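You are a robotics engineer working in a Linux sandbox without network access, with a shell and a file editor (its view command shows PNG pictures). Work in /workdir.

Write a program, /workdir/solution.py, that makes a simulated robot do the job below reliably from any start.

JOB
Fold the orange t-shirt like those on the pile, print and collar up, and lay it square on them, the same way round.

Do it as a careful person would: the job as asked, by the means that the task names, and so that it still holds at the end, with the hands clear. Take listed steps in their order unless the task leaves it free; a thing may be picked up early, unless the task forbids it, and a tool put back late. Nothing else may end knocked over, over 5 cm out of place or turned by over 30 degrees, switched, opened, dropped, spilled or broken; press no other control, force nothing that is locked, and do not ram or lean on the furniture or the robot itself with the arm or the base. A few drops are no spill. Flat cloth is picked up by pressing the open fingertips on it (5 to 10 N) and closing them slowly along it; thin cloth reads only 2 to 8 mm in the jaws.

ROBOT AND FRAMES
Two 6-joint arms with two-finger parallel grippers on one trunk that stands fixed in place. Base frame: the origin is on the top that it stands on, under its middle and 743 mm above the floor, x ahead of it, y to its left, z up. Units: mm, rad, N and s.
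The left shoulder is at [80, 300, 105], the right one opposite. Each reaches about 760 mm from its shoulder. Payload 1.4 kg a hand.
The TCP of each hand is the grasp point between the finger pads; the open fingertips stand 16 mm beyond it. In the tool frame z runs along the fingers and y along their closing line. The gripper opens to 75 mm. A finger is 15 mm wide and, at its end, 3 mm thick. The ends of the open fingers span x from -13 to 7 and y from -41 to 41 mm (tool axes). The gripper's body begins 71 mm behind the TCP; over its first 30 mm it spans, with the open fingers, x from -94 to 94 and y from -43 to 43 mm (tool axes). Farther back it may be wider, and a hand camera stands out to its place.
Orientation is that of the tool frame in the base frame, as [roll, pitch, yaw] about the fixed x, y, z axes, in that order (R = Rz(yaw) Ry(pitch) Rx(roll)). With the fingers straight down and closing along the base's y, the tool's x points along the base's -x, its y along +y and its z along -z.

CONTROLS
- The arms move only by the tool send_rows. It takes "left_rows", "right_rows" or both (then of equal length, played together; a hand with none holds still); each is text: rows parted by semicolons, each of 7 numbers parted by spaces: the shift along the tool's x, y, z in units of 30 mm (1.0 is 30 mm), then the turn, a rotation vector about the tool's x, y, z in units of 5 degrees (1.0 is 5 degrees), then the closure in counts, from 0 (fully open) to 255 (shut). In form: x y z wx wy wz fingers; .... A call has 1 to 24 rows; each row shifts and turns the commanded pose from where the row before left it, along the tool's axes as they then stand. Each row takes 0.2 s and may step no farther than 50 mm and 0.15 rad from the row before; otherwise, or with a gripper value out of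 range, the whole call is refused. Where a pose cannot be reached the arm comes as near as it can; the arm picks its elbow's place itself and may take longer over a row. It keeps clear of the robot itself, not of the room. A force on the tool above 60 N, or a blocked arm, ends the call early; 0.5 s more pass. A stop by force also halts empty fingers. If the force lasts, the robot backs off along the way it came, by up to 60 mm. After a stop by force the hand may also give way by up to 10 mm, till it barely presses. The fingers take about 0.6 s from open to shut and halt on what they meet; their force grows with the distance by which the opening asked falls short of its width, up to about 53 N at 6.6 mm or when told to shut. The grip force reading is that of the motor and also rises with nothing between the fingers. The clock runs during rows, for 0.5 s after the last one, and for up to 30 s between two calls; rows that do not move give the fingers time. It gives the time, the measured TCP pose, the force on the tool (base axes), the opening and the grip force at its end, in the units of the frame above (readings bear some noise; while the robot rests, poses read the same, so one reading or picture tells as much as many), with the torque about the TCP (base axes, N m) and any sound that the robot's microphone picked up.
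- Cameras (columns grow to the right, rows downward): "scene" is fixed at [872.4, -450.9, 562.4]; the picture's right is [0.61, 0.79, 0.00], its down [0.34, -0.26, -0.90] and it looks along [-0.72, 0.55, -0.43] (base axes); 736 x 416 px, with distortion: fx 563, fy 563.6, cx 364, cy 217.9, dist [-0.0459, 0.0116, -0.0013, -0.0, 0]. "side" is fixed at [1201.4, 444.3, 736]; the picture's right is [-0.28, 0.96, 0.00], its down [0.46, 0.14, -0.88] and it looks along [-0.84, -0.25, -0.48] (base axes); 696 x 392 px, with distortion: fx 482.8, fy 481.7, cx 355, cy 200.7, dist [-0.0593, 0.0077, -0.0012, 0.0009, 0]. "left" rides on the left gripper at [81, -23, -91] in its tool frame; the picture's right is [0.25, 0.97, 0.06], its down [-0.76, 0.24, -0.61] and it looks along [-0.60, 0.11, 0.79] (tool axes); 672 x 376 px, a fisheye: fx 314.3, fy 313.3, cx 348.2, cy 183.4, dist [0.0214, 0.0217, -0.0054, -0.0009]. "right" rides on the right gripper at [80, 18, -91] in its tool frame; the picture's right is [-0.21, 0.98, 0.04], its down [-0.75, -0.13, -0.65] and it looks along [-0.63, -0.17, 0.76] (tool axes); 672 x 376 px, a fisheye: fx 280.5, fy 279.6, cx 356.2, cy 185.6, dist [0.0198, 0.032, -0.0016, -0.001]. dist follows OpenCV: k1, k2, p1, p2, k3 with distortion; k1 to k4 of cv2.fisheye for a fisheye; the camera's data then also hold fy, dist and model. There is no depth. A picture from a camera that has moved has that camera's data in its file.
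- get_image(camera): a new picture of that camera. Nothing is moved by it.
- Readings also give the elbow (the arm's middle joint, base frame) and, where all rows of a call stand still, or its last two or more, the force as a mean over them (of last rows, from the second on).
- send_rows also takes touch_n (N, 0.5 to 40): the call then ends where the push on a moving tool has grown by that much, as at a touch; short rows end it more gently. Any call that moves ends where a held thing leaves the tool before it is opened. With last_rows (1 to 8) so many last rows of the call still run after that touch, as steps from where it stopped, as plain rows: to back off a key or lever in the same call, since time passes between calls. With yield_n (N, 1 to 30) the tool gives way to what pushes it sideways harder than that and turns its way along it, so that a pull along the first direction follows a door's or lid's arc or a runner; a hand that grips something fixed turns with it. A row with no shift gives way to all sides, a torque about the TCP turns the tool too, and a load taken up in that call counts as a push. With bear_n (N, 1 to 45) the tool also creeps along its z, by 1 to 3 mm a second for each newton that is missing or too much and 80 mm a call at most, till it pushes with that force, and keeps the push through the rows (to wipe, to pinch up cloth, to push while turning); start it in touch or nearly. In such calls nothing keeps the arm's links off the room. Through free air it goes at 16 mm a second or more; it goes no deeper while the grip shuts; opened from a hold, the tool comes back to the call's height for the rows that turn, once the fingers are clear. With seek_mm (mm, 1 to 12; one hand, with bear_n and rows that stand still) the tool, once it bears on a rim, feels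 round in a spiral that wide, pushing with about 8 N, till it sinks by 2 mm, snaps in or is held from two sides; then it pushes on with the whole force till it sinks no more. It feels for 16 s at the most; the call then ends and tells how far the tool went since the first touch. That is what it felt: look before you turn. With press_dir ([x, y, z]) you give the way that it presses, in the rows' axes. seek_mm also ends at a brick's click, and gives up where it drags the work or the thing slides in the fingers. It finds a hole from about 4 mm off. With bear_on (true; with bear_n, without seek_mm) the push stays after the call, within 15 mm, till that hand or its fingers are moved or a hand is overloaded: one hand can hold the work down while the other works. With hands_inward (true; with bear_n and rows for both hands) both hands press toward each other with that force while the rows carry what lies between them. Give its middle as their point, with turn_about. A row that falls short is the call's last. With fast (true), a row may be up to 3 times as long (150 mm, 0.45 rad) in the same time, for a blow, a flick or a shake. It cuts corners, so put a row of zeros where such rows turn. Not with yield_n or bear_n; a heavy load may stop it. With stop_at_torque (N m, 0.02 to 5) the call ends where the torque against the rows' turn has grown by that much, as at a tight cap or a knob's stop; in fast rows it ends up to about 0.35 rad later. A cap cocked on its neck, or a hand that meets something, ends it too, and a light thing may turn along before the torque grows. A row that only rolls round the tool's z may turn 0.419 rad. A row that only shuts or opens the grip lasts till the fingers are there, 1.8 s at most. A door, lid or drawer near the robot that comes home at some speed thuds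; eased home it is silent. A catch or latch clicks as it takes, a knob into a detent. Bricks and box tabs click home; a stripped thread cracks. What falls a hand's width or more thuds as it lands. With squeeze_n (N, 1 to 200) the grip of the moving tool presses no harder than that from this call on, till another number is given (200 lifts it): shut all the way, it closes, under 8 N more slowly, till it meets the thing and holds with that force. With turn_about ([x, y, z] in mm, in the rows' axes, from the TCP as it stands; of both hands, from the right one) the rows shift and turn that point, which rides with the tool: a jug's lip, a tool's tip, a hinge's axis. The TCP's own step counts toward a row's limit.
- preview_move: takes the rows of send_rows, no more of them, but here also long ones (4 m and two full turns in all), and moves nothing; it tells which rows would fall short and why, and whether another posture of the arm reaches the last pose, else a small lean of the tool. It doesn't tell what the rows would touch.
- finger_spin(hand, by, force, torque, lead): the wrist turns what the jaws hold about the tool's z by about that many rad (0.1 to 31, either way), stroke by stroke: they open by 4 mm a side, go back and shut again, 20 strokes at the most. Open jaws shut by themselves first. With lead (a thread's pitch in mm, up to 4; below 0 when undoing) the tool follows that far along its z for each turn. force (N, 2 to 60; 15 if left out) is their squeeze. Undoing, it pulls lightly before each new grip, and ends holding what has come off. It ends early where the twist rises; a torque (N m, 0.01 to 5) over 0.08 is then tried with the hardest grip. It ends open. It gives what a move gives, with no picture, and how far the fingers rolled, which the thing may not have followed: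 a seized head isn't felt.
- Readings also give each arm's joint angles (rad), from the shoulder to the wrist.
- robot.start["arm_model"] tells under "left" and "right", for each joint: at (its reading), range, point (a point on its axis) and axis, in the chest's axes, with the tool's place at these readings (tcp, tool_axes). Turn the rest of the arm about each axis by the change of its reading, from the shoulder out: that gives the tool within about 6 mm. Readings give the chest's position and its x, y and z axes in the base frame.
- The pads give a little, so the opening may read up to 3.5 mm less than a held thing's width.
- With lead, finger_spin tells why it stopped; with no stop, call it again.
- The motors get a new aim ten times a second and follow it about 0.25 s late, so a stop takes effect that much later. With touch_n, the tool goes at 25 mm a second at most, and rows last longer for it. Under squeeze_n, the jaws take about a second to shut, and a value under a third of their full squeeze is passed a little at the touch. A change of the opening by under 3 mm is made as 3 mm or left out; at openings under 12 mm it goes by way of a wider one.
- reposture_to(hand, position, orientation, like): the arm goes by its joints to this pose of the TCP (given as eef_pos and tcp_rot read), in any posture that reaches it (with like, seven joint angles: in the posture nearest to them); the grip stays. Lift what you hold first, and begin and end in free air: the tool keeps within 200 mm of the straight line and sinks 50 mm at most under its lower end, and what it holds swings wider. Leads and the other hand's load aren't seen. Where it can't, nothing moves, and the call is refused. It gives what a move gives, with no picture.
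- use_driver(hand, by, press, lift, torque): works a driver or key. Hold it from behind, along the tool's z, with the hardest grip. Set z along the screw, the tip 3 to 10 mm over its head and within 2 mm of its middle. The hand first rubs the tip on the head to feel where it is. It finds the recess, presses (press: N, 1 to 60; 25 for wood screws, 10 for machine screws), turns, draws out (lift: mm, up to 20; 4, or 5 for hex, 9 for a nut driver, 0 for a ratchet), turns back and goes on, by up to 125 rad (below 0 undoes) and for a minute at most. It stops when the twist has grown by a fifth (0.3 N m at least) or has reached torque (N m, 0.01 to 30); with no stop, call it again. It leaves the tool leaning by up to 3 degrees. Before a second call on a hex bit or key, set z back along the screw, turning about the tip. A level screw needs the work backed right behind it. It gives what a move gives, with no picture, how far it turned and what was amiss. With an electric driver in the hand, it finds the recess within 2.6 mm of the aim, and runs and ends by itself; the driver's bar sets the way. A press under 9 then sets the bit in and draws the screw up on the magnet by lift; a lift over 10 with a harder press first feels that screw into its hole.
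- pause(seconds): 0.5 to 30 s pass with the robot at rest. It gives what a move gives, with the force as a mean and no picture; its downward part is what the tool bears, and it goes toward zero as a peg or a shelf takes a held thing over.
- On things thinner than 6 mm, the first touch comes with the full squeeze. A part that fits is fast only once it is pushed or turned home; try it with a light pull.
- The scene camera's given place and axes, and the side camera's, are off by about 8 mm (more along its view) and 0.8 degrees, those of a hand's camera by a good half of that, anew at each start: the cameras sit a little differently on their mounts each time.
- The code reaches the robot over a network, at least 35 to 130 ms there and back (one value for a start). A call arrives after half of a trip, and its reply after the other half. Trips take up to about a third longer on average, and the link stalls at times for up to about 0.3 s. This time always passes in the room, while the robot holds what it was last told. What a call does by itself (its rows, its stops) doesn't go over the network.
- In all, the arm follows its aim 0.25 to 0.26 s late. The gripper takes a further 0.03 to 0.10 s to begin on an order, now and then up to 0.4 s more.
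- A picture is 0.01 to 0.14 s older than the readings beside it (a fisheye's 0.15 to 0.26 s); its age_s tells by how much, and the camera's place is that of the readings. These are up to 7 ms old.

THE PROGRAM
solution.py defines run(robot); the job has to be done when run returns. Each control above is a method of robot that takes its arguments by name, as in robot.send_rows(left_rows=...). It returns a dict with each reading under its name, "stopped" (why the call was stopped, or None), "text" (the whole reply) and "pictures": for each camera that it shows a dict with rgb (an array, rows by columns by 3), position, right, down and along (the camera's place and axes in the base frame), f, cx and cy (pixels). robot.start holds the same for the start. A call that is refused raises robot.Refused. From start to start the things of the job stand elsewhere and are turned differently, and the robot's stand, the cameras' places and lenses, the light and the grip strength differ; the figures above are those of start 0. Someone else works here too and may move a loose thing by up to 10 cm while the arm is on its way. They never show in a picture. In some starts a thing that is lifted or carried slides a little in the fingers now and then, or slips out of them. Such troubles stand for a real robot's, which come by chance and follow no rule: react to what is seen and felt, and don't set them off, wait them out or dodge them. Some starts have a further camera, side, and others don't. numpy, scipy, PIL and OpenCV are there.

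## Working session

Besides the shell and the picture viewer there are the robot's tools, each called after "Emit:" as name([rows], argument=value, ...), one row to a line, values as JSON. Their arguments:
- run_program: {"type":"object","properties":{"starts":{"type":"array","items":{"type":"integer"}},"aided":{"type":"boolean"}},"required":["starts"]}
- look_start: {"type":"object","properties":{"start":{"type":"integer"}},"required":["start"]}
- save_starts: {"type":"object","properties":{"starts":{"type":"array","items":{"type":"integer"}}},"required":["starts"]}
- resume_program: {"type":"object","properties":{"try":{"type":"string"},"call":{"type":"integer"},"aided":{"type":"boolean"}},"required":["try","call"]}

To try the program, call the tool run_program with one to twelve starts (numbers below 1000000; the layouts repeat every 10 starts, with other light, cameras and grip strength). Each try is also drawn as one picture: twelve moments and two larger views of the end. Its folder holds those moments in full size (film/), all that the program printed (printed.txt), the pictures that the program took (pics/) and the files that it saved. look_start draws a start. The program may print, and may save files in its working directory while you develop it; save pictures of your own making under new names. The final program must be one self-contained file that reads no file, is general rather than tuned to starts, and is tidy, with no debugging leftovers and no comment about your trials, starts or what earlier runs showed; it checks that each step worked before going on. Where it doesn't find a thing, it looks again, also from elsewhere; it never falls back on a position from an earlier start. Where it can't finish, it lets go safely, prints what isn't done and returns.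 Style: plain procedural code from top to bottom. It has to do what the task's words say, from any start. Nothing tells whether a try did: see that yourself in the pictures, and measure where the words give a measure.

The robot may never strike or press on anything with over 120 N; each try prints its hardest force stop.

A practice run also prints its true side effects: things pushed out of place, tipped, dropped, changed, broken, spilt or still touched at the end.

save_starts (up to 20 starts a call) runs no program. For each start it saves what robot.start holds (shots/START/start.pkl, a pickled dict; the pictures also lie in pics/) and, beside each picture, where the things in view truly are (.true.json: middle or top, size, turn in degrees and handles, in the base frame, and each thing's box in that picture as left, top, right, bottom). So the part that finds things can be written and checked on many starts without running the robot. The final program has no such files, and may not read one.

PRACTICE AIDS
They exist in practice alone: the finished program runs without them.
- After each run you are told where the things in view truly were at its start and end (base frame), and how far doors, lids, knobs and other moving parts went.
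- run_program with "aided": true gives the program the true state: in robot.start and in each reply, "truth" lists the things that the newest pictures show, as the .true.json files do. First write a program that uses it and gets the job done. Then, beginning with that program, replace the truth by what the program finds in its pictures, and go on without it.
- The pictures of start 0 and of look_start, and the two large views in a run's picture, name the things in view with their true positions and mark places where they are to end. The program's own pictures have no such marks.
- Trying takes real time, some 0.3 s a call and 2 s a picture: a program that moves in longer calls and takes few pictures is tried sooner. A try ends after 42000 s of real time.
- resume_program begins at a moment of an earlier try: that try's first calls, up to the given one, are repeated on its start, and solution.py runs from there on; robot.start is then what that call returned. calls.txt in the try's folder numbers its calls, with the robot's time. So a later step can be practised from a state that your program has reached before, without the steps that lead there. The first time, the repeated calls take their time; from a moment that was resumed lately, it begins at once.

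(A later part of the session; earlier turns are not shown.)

View /workdir/v/a.jpg

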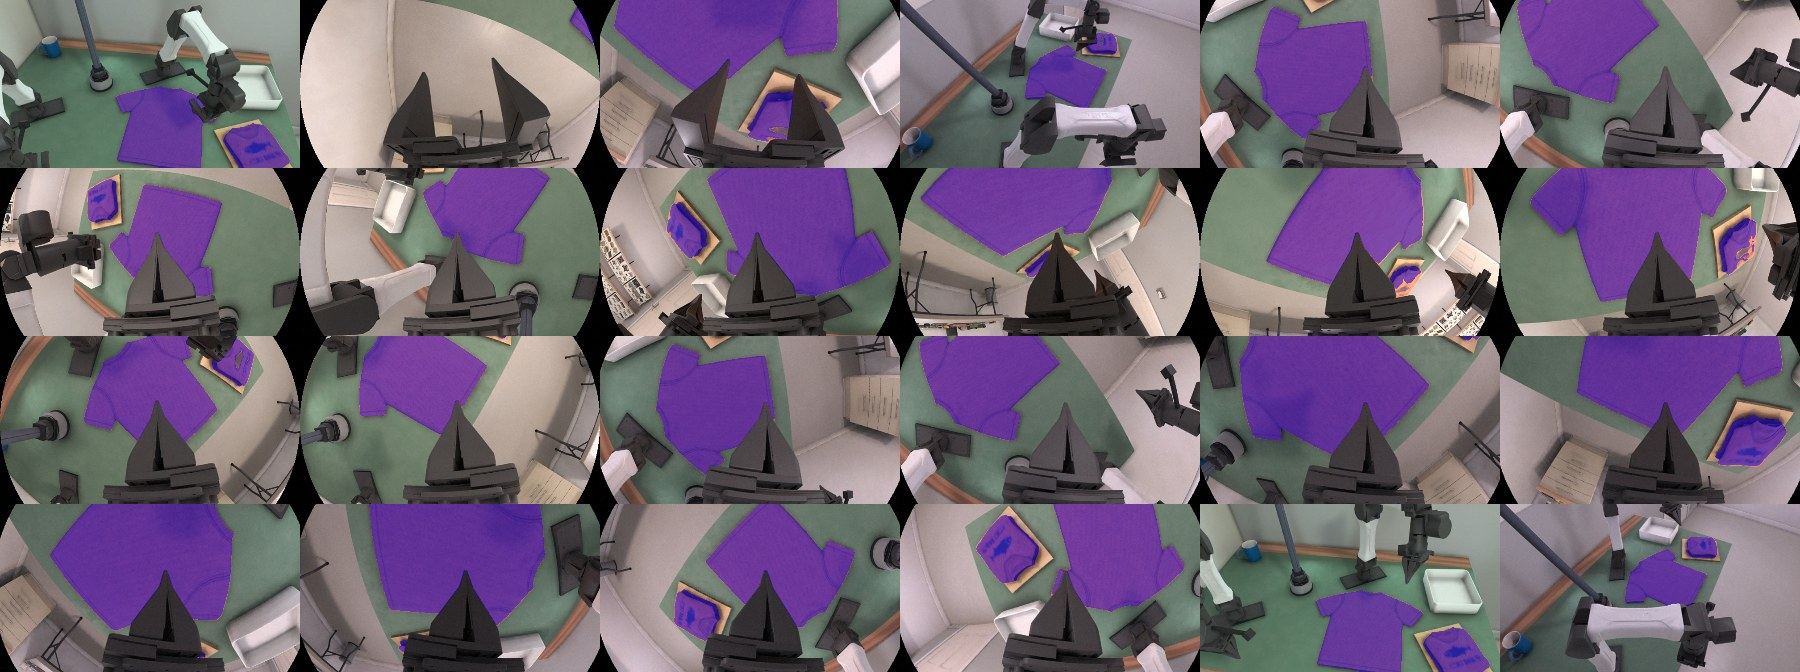

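```bash
cd /workdir && wc -l src/* && cat src/a_arm.py src/b_cam.py
```

```text
  203 src/a_arm.py
  281 src/b_cam.py
  189 src/c_move.py
  315 src/d_find.py
  212 src/e_grip.py
  158 src/f_fold.py
  110 src/g_stack.py
 1468 total
"""Folds the t-shirt that lies on the table and lays it on the pile of folded ones.

Lengths are in mm and angles in rad, in the base frame. The dict `rig` carries the robot and all that is known so far.
"""
import itertools
import re

import cv2
import numpy as np
from scipy import ndimage
from scipy.optimize import least_squares
from scipy.spatial import ConvexHull
from scipy.spatial.transform import Rotation

HANDS = ("left", "right")
OTHER = {"left": "right", "right": "left"}
UP = np.array([0.0, 0.0, 1.0])

# The arms: each joint's place in the link before it, its axis, and the range that is used.
BASE = {"left": np.array([60.0, 300.0]), "right": np.array([60.0, -300.0])}
LINKS = np.array([[0, 0, 104.9], [20, 0, 0], [0, 0, 264], [-60.07, 0, 244.94], [0, 0, 74.1], [0, 0, 0]], float)
AXES = np.eye(3)[[2, 1, 1, 1, 0, 2]]
TCP = np.array([44.0, 0.0, 166.2])
TIP = np.array([-2.0, 0.0, 16.0])
Q_LOW = np.array([-2.3, -0.25, 0.45, -1.45, -1.35, -2.0])
Q_HIGH = np.array([2.3, 1.9, 2.85, 1.49, 1.35, 2.0])
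STIFFNESS = np.array([80.0, 80.0, 80.0, 10.0, 10.0, 10.0]) * 1000
LINK_WEIGHTS = np.array([12.0, 9.0, 15.0])


class Unfinished(Exception):
    """The job cannot go on; the message tells why."""


# ---------------------------------------------------------------- geometry and kinematics

def unit(v):
    return np.asarray(v, float) / (np.linalg.norm(v) + 1e-12)


def heading(angle):
    return np.array([np.cos(angle), np.sin(angle)])


def left_of(v):
    return np.array([-v[1], v[0]])


def angle_of(v):
    return np.arctan2(v[1], v[0])


def wrap(angle):
    return (angle + np.pi) % (2 * np.pi) - np.pi


def turn(rotvec):
    rotvec = np.asarray(rotvec, float)
    if rotvec.ndim == 1:
        return cv2.Rodrigues(rotvec)[0]
    return Rotation.from_rotvec(rotvec.reshape(-1, 3)).as_matrix().reshape(*rotvec.shape, 3)


def turn_of(R):
    return Rotation.from_matrix(R).as_rotvec()


def link_frames(hand, q, flaws=None):
    """Places and axes of the six links. flaws: a shift and a tilt for each joint, and the give of three under load."""
    if flaws is not None:
        q = q + np.r_[0, flaws[36:39] * gravity_load(hand, q), 0, 0]
    p, R = np.zeros_like(q[..., :3]) + [*BASE[hand], 0.0], np.eye(3)
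    places, frames = [], []
    for j in range(6):
        p = p + R @ (LINKS[j] if flaws is None else LINKS[j] + flaws[6 * j:6 * j + 3])
        if flaws is not None:
            R = R @ turn(flaws[6 * j + 3:6 * j + 6])
        R = R @ turn(AXES[j] * q[..., j, None])
        places.append(p)
        frames.append(R)
    return np.array(places), np.array(frames)


def gravity_load(hand, q):
    """The rough torque (N m) of the arm's own weight on shoulder, elbow and wrist."""
    places, frames = link_frames(hand, q)
    out = np.r_[places[1:4], [places[4] + 30 * frames[5][:, 2]]] @ frames[0][:, 0]
    middles = np.array([(out[0] + out[1]) / 2, (out[1] + out[2]) / 2, out[3]])
    return np.array([LINK_WEIGHTS[j:] @ (middles[j:] - out[j]) for j in range(3)]) / 1000


def forward(hand, q, flaws=None):
    """The TCP's place and the tool's axes."""
    places, frames = link_frames(hand, q, flaws)
    return places[5] + frames[5] @ TCP, frames[5]


def inverse(hand, tip, R):
    """Joint angles of the flawless arm for places of the fingertips and tool axes. Out of reach, they leave their ranges."""
    x, y, z = np.moveaxis(tip - R @ (TCP + TIP) - [*BASE[hand], LINKS[0, 2]], -1, 0)
    bearing = np.arctan2(y, x)
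    local = turn(-UP * bearing[..., None]) @ R
    pitch = np.arctan2(local[..., 0, 2], local[..., 2, 2]) % (2 * np.pi)
    upper, fore = LINKS[2, 2], np.hypot(LINKS[3, 0], LINKS[3, 2])
    a, b = np.hypot(x, y) - LINKS[1, 0] - LINKS[4, 2] * np.sin(pitch), z - LINKS[4, 2] * np.cos(pitch)
    span = np.clip(np.hypot(a, b), 136.0, 513.3)
    bend = np.arccos((span ** 2 - upper ** 2 - fore ** 2) / (2 * upper * fore))
    shoulder = np.arctan2(a, b) - np.arctan2(fore * np.sin(bend), upper + fore * np.cos(bend))
    elbow = bend - np.arctan2(LINKS[3, 0], LINKS[3, 2])
    return np.stack([bearing, shoulder, elbow + (span - np.hypot(a, b)) / 120, pitch - shoulder - elbow,
                     -np.arcsin(np.clip(local[..., 1, 2], -1, 1)), np.arctan2(local[..., 1, 0], local[..., 1, 1])], -1)


def overreach(q, margin=0.0):
    """By how much the joints leave their ranges."""
    return np.linalg.norm(q - np.clip(q, Q_LOW + margin, Q_HIGH - margin), axis=-1)


def nearest_possible(hand, q):
    """Joint angles within their ranges that put the fingertips about where these do."""
    p, R = forward(hand, q)
    for _ in range(5):
        q = inverse(hand, p + R @ TIP, forward(hand, np.clip(q, Q_LOW, Q_HIGH))[1])
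    return np.clip(q, Q_LOW, Q_HIGH)


def tip_pose(rig, hand, q):
    """Where the fingertips and the tool's axes truly are at these motor angles."""
    p, R = forward(hand, q, rig["flaws"][hand])
    return p + R @ TIP, R


def joints_for(rig, hand, tip, R, guess=None, level=0.0):
    """Motor angles that truly put the fingertips there, with the tool as near to R as the arm allows.

    level weighs how strictly the slope of the closing line is kept.
    """
    q = np.clip(inverse(hand, tip, R) if guess is None else guess, Q_LOW, Q_HIGH)
    for _ in range(25):
        places, frames = link_frames(hand, q, rig["flaws"][hand])
        here, axes = places[5] + frames[5] @ (TCP + TIP), np.einsum("jab,jb->ja", frames, AXES)
        miss = np.r_[tip - here, 15 * turn_of(R @ frames[5].T), level * (R[2, 1] - frames[5][2, 1])]
        slopes = np.c_[np.cross(axes, here - places), 15 * axes, level * np.cross(axes, frames[5][:, 1])[:, 2]].T
        step, free = np.zeros(6), np.ones(6, bool)
        while free.any():
            part = slopes[:, free]
            step[free] = np.linalg.solve(part.T @ part + 30 * np.eye(free.sum()), part.T @ (miss - slopes[:, ~free] @ step[~free]))
            beyond = np.maximum(Q_LOW - q - step, q + step - Q_HIGH) * free
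            if beyond.max() <= 1e-9:
                break
            j = beyond.argmax()
            step[j], free[j] = np.clip(q[j] + step[j], Q_LOW[j], Q_HIGH[j]) - q[j], False
        q = q + step * min(1.0, 0.3 / (np.abs(step).max() + 1e-12))
        if np.abs(step).max() < 1e-3:
            break
    return q


# Balls that cover an arm, from its foot to the fingertips: link, place in it, radius.
ARM_BALLS = np.array([[link, x, side * y, z, radius] for link, x, y, z, radius in (
    (0, 0, 0, -60, 45), (1, 0, 0, 0, 45), (1, 0, 0, 60, 42), (1, 0, 0, 120, 41), (1, -5, 0, 200, 50), (1, -5, 0, 264, 57),
    (2, -55, 0, 15, 70), (2, -60, 0, 80, 45), (2, -60, 0, 135, 37), (2, -58, 0, 195, 38),
    (2, -60, 0, 242, 48), (3, -5, 0, 18, 47), (3, -66, 0, 54, 32), (3, -70, 0, 85, 29), (3, -82, 19, 78, 14), (4, 0, 0, 0, 35),
    (5, 0, 0, 50, 38), (5, 133, 18, 57, 13), (5, -42, 39, 106, 13), (5, 37, 48, 108, 13), (5, -5, 32, 112, 21),
    (5, 25, 32, 145, 11), (5, 43, 29, 175, 8)) for side in ((1, -1) if y else (1,))], float)
UPPER_ARM, FROM_ELBOW, FROM_WRIST, WRIST_AND_PALM, HAND = slice(0, 4), slice(6, None), slice(10, None), slice(10, -4), slice(17, None)
MAST_BALLS = np.array([[0, 0, 28, 54]] + [[-0.2 * z, 0, z, 26 + 0.03 * z] for z in range(70, 700, 45)], float)
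STAND_BALLS = np.r_[MAST_BALLS, [[60, y, 15, 45] for y in (-365, -235, 235, 365)]]


def arm_balls(hand, q):
    """Balls (x, y, z, radius) that cover the arm."""
    places, frames = link_frames(hand, q)
    links = ARM_BALLS[:, 0].astype(int)
    centres = np.moveaxis(places[links], 0, -2) + np.einsum("n...ab,nb->...na", frames[links], ARM_BALLS[:, 1:4])
    return np.concatenate([centres, np.zeros_like(centres[..., :1]) + ARM_BALLS[:, 4:]], -1)


def gap(a, b):
    """The least distance between two sets of balls."""
    a, b = a[..., :, None, :], b[..., None, :, :]
    return (np.sqrt(sum((a[..., k] - b[..., k]) ** 2 for k in range(3))) - a[..., 3] - b[..., 3]).min((-1, -2))


def own_gap(balls):
    """The least gap of an arm to the robot's stand, and of its hand to its own upper arm."""
    return np.minimum(gap(balls[..., FROM_ELBOW, :], STAND_BALLS), gap(balls[..., HAND, :], balls[..., UPPER_ARM, :]))


def clearance(joints):
    """The least gap between any parts of the robot."""
    balls = [arm_balls(hand, q) for hand, q in joints.items()]
    return np.minimum(gap(*balls), np.minimum(*map(own_gap, balls)))


def read_joints(reply, hand):
    angles = reply[hand + "_joint angles"]
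    sign = -1.0 if hand == "left" else 1.0
    return np.array([sign * angles[0], angles[1], angles[3], angles[4], sign * (angles[5] - np.pi / 2), sign * angles[6]])


def read_pose(reply, hand):
    return np.array(reply[hand + "_eef_pos"], float), Rotation.from_euler("xyz", reply[hand + "_tcp_rot"]).as_matrix()


# ---------------------------------------------------------------- cameras

# The shut fingers in a hand camera's picture: along and across them from their tips, in focal lengths.
FINGER_SIDE = np.array([[-0.04, 0.03], [0.42, 0.34], [0.5, 0.36], [0.5, 0.5], [1.2, 0.5]])
SHUT_FINGERS = np.r_[FINGER_SIDE, FINGER_SIDE[::-1] * [1, -1]]


def project(view, points):
    """Pixels of points in the base frame; far outside the picture where the camera cannot see them."""
    lens = view["lens"]
    k = [float(c) for c in lens["dist"]]
    seen = (points - view["place"].astype(points.dtype)) @ view["axes"].astype(points.dtype)
    a, b, depth = seen[..., 0], seen[..., 1], seen[..., 2]
    if lens.get("model") == "fisheye":
        r = np.sqrt(a * a + b * b) + 1e-6
        angle = np.arctan2(r, depth)
        t = angle * angle
        scale = angle * (1 + t * (k[0] + t * (k[1] + t * (k[2] + t * k[3])))) / r
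        x, y, valid = a * scale, b * scale, angle < 1.35
    else:
        a, b = a / np.maximum(depth, 1.0), b / np.maximum(depth, 1.0)
        t = np.minimum(a * a + b * b, 2.0)
        scale = 1 + t * (k[0] + t * (k[1] + t * k[4]))
        x = a * scale + 2 * k[2] * a * b + k[3] * (t + 2 * a * a)
        y = b * scale + k[2] * (t + 2 * b * b) + 2 * k[3] * a * b
        valid = (depth > 1) & (t < 1.5)
    return np.where(valid, lens["f"] * x + lens["cx"], -99), np.where(valid, lens["fy"] * y + lens["cy"], -99)


def make_grid(centre, half, step):
    """A square of places on the table; its rows run along x and its columns along y."""
    ticks = np.arange(-half, half + step / 2, step)
    xy = np.stack(np.meshgrid(centre[0] + ticks, centre[1] + ticks, indexing="ij"), -1)
    return {"xy": xy.astype(np.float32), "step": step, "corner": xy[0, 0]}


def sample(grid, layer, xy, outside=0.0):
    cells = (np.asarray(xy, float) - grid["corner"]) / grid["step"]
    return ndimage.map_coordinates(np.asarray(layer, np.float32), cells.reshape(-1, 2).T, order=1, cval=outside).reshape(cells.shape[:-1])


def from_above(view, layer, grid, z):
    """A layer of the picture as it looks from above if all lies at the height z."""
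    z = np.broadcast_to(np.asarray(z, np.float32), grid["xy"].shape[:2])
    u, v = project(view, np.dstack([grid["xy"], z]))
    return cv2.remap(view[layer], u.astype(np.float32), v.astype(np.float32), cv2.INTER_LINEAR)


def blur(layer, sigma):
    return cv2.GaussianBlur(np.asarray(layer, np.float32), (0, 0), sigma)


def disc(radius):
    return cv2.getStructuringElement(cv2.MORPH_ELLIPSE, (2 * int(radius) + 1,) * 2)


def morph(mask, operation, radius):
    return cv2.morphologyEx(mask.astype(np.uint8), operation, disc(radius)) > 0


def tones(rgb):
    """How red, how yellow and how bright each pixel is."""
    soft = np.log(blur(rgb, 0.8) + 8)
    return soft[..., 0] - soft[..., 1], soft[..., 1] - soft[..., 2], soft[..., 1]


def hidden_part(view, joints):
    """The pixels that the robot itself may cover."""
    hidden = (view["rgb"].max(2) < 12).astype(np.uint8)
    balls = [MAST_BALLS] + [arm_balls(hand, q)[:FROM_WRIST.start if hand == view["camera"] else None] for hand, q in joints.items()]
    for ball in np.vstack(balls):
        ray = unit(ball[:3] - view["place"])
        across = unit(np.cross(ray, view["axes"][:, 1]))
        rim = ball[:3] + (max(ball[3], 25) + 12) * heading(np.arange(12) * np.pi / 6).T @ [across, np.cross(ray, across)]
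        pixels = np.column_stack(project(view, rim))
        pixels = pixels[pixels[:, 0] != -99]
        if len(pixels) > 2:
            cv2.fillConvexPoly(hidden, cv2.convexHull(pixels.astype(np.int32)), 1)
    if view["camera"] in HANDS:
        p, R = forward(view["camera"], joints[view["camera"]])
        given = {"lens": view["lens"], "place": view["given"][0], "axes": view["given"][1]}
        tips, root = np.column_stack(project(given, p + np.array([TIP, [0, 0, -70]]) @ R.T))
        along = unit(root - tips) * view["lens"]["f"]
        cv2.fillPoly(hidden, [(tips + SHUT_FINGERS @ [along, left_of(along)]).astype(np.int32)], 1)
    return morph(hidden, cv2.MORPH_DILATE, 4)


def make_view(rig, camera, picture):
    """A picture with its camera's pose and its layers: orange cloth, what is seen not to be cloth, and the cloth's weave."""
    rgb = np.asarray(picture["rgb"])
    lens = {"fy": picture["f"], "dist": np.zeros(5), **{k: picture[k] for k in ("f", "fy", "cx", "cy", "dist", "model") if k in picture}}
    place, axes = np.array(picture["position"], float), np.column_stack([picture["right"], picture["down"], picture["along"]])
    view = {"camera": camera, "lens": lens, "rgb": rgb, "given": (place, axes), "play": np.zeros(6)}
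    joints = {hand: read_joints(rig["reply"], hand) for hand in HANDS}
    if camera in HANDS:
        p, R = read_pose(rig["reply"], camera)
        rig["mount"].setdefault(camera, (R.T @ (place - p), R.T @ axes))
        view["joints"] = joints[camera]
    place_view(rig, view)
    redness, yellowness, _ = tones(rgb)
    orange = morph((redness > 0.34) & (yellowness > 0.18), cv2.MORPH_ERODE, 3)
    if orange.sum() > rig["orange"].get(camera, (0, 300))[1]:
        rig["orange"][camera] = np.percentile(redness[orange], 60), orange.sum()
    typical = rig["orange"].get(camera, (0.55, 0))[0]
    cloth = morph((redness > typical - 0.15) & (yellowness > 0.1), cv2.MORPH_OPEN, 1)
    cloth |= morph(cloth, cv2.MORPH_DILATE, 1) & (redness > typical - 0.33)
    hidden = hidden_part(view, joints)
    whole = cloth | ndimage.binary_fill_holes(morph(cloth, cv2.MORPH_CLOSE, 3)) & ~hidden
    inner = morph(whole, cv2.MORPH_ERODE, 1).astype(np.float32)
    shade = np.log(rgb[..., 0] + 20.0 + rgb[..., 1]).astype(np.float32)
    view["weave"] = (shade - blur(shade * inner, 4) / (blur(inner, 4) + 1e-6)) * inner
    view["cloth"], view["bare"] = whole.astype(np.float32), (~whole & ~hidden).astype(np.float32)
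    return view


def take_view(rig, camera):
    return make_view(rig, camera, rig["robot"].get_image(camera=camera)["pictures"][camera])


def camera_pose(rig, hand, q):
    flaws = rig["flaws"][hand]
    p, R = forward(hand, q, flaws)
    place, axes = rig["mount"][hand]
    return p + R @ (place + flaws[39:42]), R @ turn(flaws[42:45]) @ axes


def place_view(rig, view):
    """Sets the view's pose from all that is known of the flaws of its arm or mount."""
    if view["camera"] in HANDS:
        view["place"], view["axes"] = camera_pose(rig, view["camera"], view["joints"] + view["play"])
    else:
        flaws = rig["flaws"][view["camera"]]
        view["place"], view["axes"] = view["given"][0] + flaws[:3], turn(flaws[3:]) @ view["given"][1]


# ---------------------------------------------------------------- calibration on the cloth's weave

ARM_SPREAD = np.r_[np.c_[np.array([3.0, 1, 1, 1, 1, 0.7])[:, None] * np.ones(3),
                         np.radians(0.25 + AXES * np.array([0.6, 0.8, 0.8, 2.2, 2.2, 2.7])[:, None])].ravel(),
                   np.radians([0.15, 0.25, 0.7]), [3.5] * 3, np.radians([0.4] * 3)]
MOUNT_SPREAD = np.r_[[6.0] * 3, np.radians([0.5] * 3)]
PLAY_SPREAD = np.radians([0.25, 0.15, 0.15, 0.25, 0.25, 0.35])
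CLOTH_TOP = 7.0


def weave_marks(rig, view, grid, height):
    """Marks in the weave: their places on the grid, descriptors, and rays in the camera's axes."""
    z = rig["table"] + height
    picture = np.clip(128 + 1000 * from_above(view, "weave", grid, z), 0, 255).astype(np.uint8)
    mask = morph(from_above(view, "cloth", grid, z) > 0.5, cv2.MORPH_ERODE, 2).astype(np.uint8)
    keys, descriptors = cv2.SIFT_create(nfeatures=2000, contrastThreshold=0.012).detectAndCompute(picture, mask)
    xy = grid["corner"] + grid["step"] * np.array([k.pt[::-1] for k in keys]).reshape(-1, 2)
    rays = (np.c_[xy, np.full(len(xy), z)] - view["place"]) @ view["axes"]
    return {"view": view, "xy": xy, "descriptors": descriptors, "rays": rays / np.linalg.norm(rays, axis=1, keepdims=True)}


def tie(a, b, height, spread, reach):
    """The marks that two views share, if any. They lie `height` over the table, give or take `spread`."""
    if min(len(a["xy"]), len(b["xy"])) < 12:
        return []
    pairs = cv2.BFMatcher().knnMatch(a["descriptors"], b["descriptors"], 2)
    pairs = np.array([(m.queryIdx, m.trainIdx) for m, n in pairs if m.distance < 0.78 * n.distance], int).reshape(-1, 2)
    pairs = pairs[np.linalg.norm(a["xy"][pairs[:, 0]] - b["xy"][pairs[:, 1]], axis=1) < reach]
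    if len(pairs) < 12:
        return []
    agree = cv2.findHomography(a["xy"][pairs[:, 0]], b["xy"][pairs[:, 1]], cv2.RANSAC, 1.5 + spread / 8)[1]
    pairs = pairs[agree[:, 0] > 0]
    if len(pairs) < 12:
        return []
    pairs = pairs[np.random.default_rng(0).permutation(len(pairs))[:40]]
    return [{"views": (a["view"], b["view"]), "rays": (a["rays"][pairs[:, 0]], b["rays"][pairs[:, 1]]), "height": height, "spread": spread}]


def twists(point, axes):
    """Motions (shift at the origin, turn) for unit shifts along three axes and unit turns about them at a point."""
    return np.r_[np.c_[axes.T, np.zeros((3, 3))], np.c_[np.cross(point, axes.T), axes.T]]


def view_twists(rig, view):
    """How the camera moves with each flaw, and for a hand's camera with the play of each joint."""
    if view["camera"] not in HANDS:
        return twists(view["place"], np.eye(3))
    places, frames = link_frames(view["camera"], view["joints"], rig["flaws"][view["camera"]])
    axes = np.einsum("jab,jb->ja", frames, AXES)
    joints = np.c_[np.cross(places, axes), axes]
    links = [twists(p, R) for p, R in zip(places, [np.eye(3), *frames[:5]])]
    return np.vstack([*links, joints[1:4] * gravity_load(view["camera"], view["joints"])[:, None], twists(view["place"], frames[5]), joints])


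def tie_terms(rig, link):
    """A tie's misses in units of their noise, and their slopes by the motion of both cameras and by the table's height."""
    z = rig["table"] + link["height"]
    heights = sum(view["place"][2] - z for view in link["views"])
    miss, parallax, noise, slopes, rises = 0, 0, 0, [], []
    for sign, view, rays in zip((1, -1), link["views"], link["rays"]):
        d = rays @ view["axes"].T
        far = (z - view["place"][2]) / d[:, 2]
        hits = view["place"] + d * far[:, None]
        slant = d[:, :2] / d[:, 2:]
        motion = np.concatenate([np.broadcast_to(np.eye(3), (len(d), 3, 3)), np.cross(hits[:, None], np.eye(3))], 2)
        slopes.append(sign * (motion[:, :2] - slant[:, :, None] * motion[:, 2:]))
        rises.append([0, 0, 1, view["place"][1], -view["place"][0], 0])
        miss, parallax = miss + sign * hits[:, :2], parallax + sign * slant
        noise = noise + (0.55 * far / view["lens"]["f"]) ** 2 / np.abs(d[:, 2])
    slopes = np.concatenate([*slopes, parallax[:, :, None]], 2) - miss[:, :, None] * np.r_[rises[0], rises[1], -2] / heights
    along = parallax / (np.linalg.norm(parallax, axis=1, keepdims=True) + 1e-9)
    loose = 1 - np.sqrt(noise / (noise + link["spread"] ** 2 * (parallax ** 2).sum(1)))
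    whiten = (np.eye(2) - loose[:, None, None] * along[:, :, None] * along[:, None]) / np.sqrt(noise)[:, None, None]
    return (whiten @ miss[:, :, None])[:, :, 0], whiten @ slopes


def calibrate(rig, ties, play_only=False):
    """Finds the play of the joints, the flaws of arms and camera mounts, and the table's height, at which all ties agree."""
    views = list({id(v): v for link in ties for v in link["views"]}.values())
    table = np.array([rig["table"]])
    unknowns = [(table, np.array([8.0]))] + [(f, ARM_SPREAD if c in HANDS else MOUNT_SPREAD) for c, f in rig["flaws"].items()]
    unknowns += [(v["play"], PLAY_SPREAD) for v in views if v["camera"] in HANDS]
    ends = np.cumsum([len(values) for values, _ in unknowns])
    slots = {id(values): np.arange(end - len(values), end) for (values, _), end in zip(unknowns, ends)}
    spread = np.concatenate([s for _, s in unknowns])
    free = np.arange(len(spread)) >= (ends[len(rig["flaws"])] if play_only else 0)
    for _ in range(6):
        normal, pull = np.diag(spread ** -2.0), np.concatenate([values for values, _ in unknowns]) / spread ** 2
        motion = {id(v): view_twists(rig, v) for v in views}
        for link in ties:
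            miss, slopes = tie_terms(rig, link)
            size = (miss ** 2).sum(1)
            link["miss"] = np.sqrt(np.median(size))
            weight = (1 + size / max(3.0, 2 * link["miss"] ** 2))[:, None] ** -0.5
            miss, slopes = (miss * weight).ravel(), (slopes * weight[:, :, None]).reshape(-1, 13)
            spreadout = np.zeros((13, len(spread)))
            spreadout[12, 0] = 1
            for first, v in zip((0, 6), link["views"]):
                columns = np.r_[slots[id(rig["flaws"][v["camera"]])], slots.get(id(v["play"]), [])].astype(int)
                spreadout[first:first + 6, columns] = motion[id(v)].T
            used = np.flatnonzero(spreadout.any(0))
            part = spreadout[:, used]
            normal[np.ix_(used, used)] += part.T @ (slopes.T @ slopes) @ part
            pull[used] += part.T @ (slopes.T @ miss)
        step = np.zeros(len(spread))
        step[free] = -spread[free] * np.linalg.solve((normal * np.outer(spread, spread))[np.ix_(free, free)], (pull * spread)[free])
        for values, _ in unknowns:
            values += step[slots[id(values)]]
        rig["table"] = float(table[0])
        for view in views:
            place_view(rig, view)


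# ---------------------------------------------------------------- maps of the cloth

def cloth_map(rig, views, centre, half, top, step=1.5):
    """The cloth's outline, height over the table and colour, from views that see it from different places."""
    grid = make_grid(centre, half, step)
    levels = np.arange(0.0, top, 2.5)
    window = lambda layer: cv2.blur(layer, (7, 7))
    scores = []
    for level in levels:
        layers = [[from_above(v, name, grid, rig["table"] + level) for name in ("weave", "cloth", "bare")] for v in views]
        weaves = [w - window(w) for w, _, _ in layers]
        weaves = [w / np.sqrt(window(w * w) + 2e-5) for w in weaves]
        cloths = [c for _, c, _ in layers]
        pairs = list(itertools.combinations(range(len(views)), 2))
        alike = sum(weaves[i] * weaves[j] * cloths[i] * cloths[j] for i, j in pairs)
        seen = sum(cloths[i] * cloths[j] for i, j in pairs)
        bare = np.mean([b for _, _, b in layers], 0)
        scores.append(blur(alike, 3) / (blur(seen, 3) + 0.15) - bare - (seen < 0.5))
    scores = np.array(scores)
    weights = np.exp(12 * (scores - scores.max(0)))
    weights *= np.abs(np.arange(len(levels))[:, None, None] - scores.argmax(0)) <= 1
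    height = ((weights * levels[:, None, None]).sum(0) / weights.sum(0)).astype(np.float32)
    sure = morph((scores.max(0) > 0.3) & (np.abs(height - ndimage.median_filter(height, 7)) < 4), cv2.MORPH_OPEN, 2)
    if sure.any():
        height = height[tuple(ndimage.distance_transform_edt(~sure, return_distances=False, return_indices=True))]
    rim = rig["table"] + blur(np.maximum(0.6 * height, height - 12), 5)
    cloth = sum(from_above(v, "cloth", grid, rim) for v in views)
    bare = sum(from_above(v, "bare", grid, rim) for v in views)
    shown = [from_above(v, "cloth", grid, rig["table"] + height)[..., None] + 1e-3 for v in views]
    rgb = sum(from_above(v, "rgb", grid, rig["table"] + height) * w for v, w in zip(views, shown)) / sum(shown)
    return {"grid": grid, "cloth": cloth > 0.5 + 1.5 * bare, "height": height, "sure": sure, "rgb": rgb}
```

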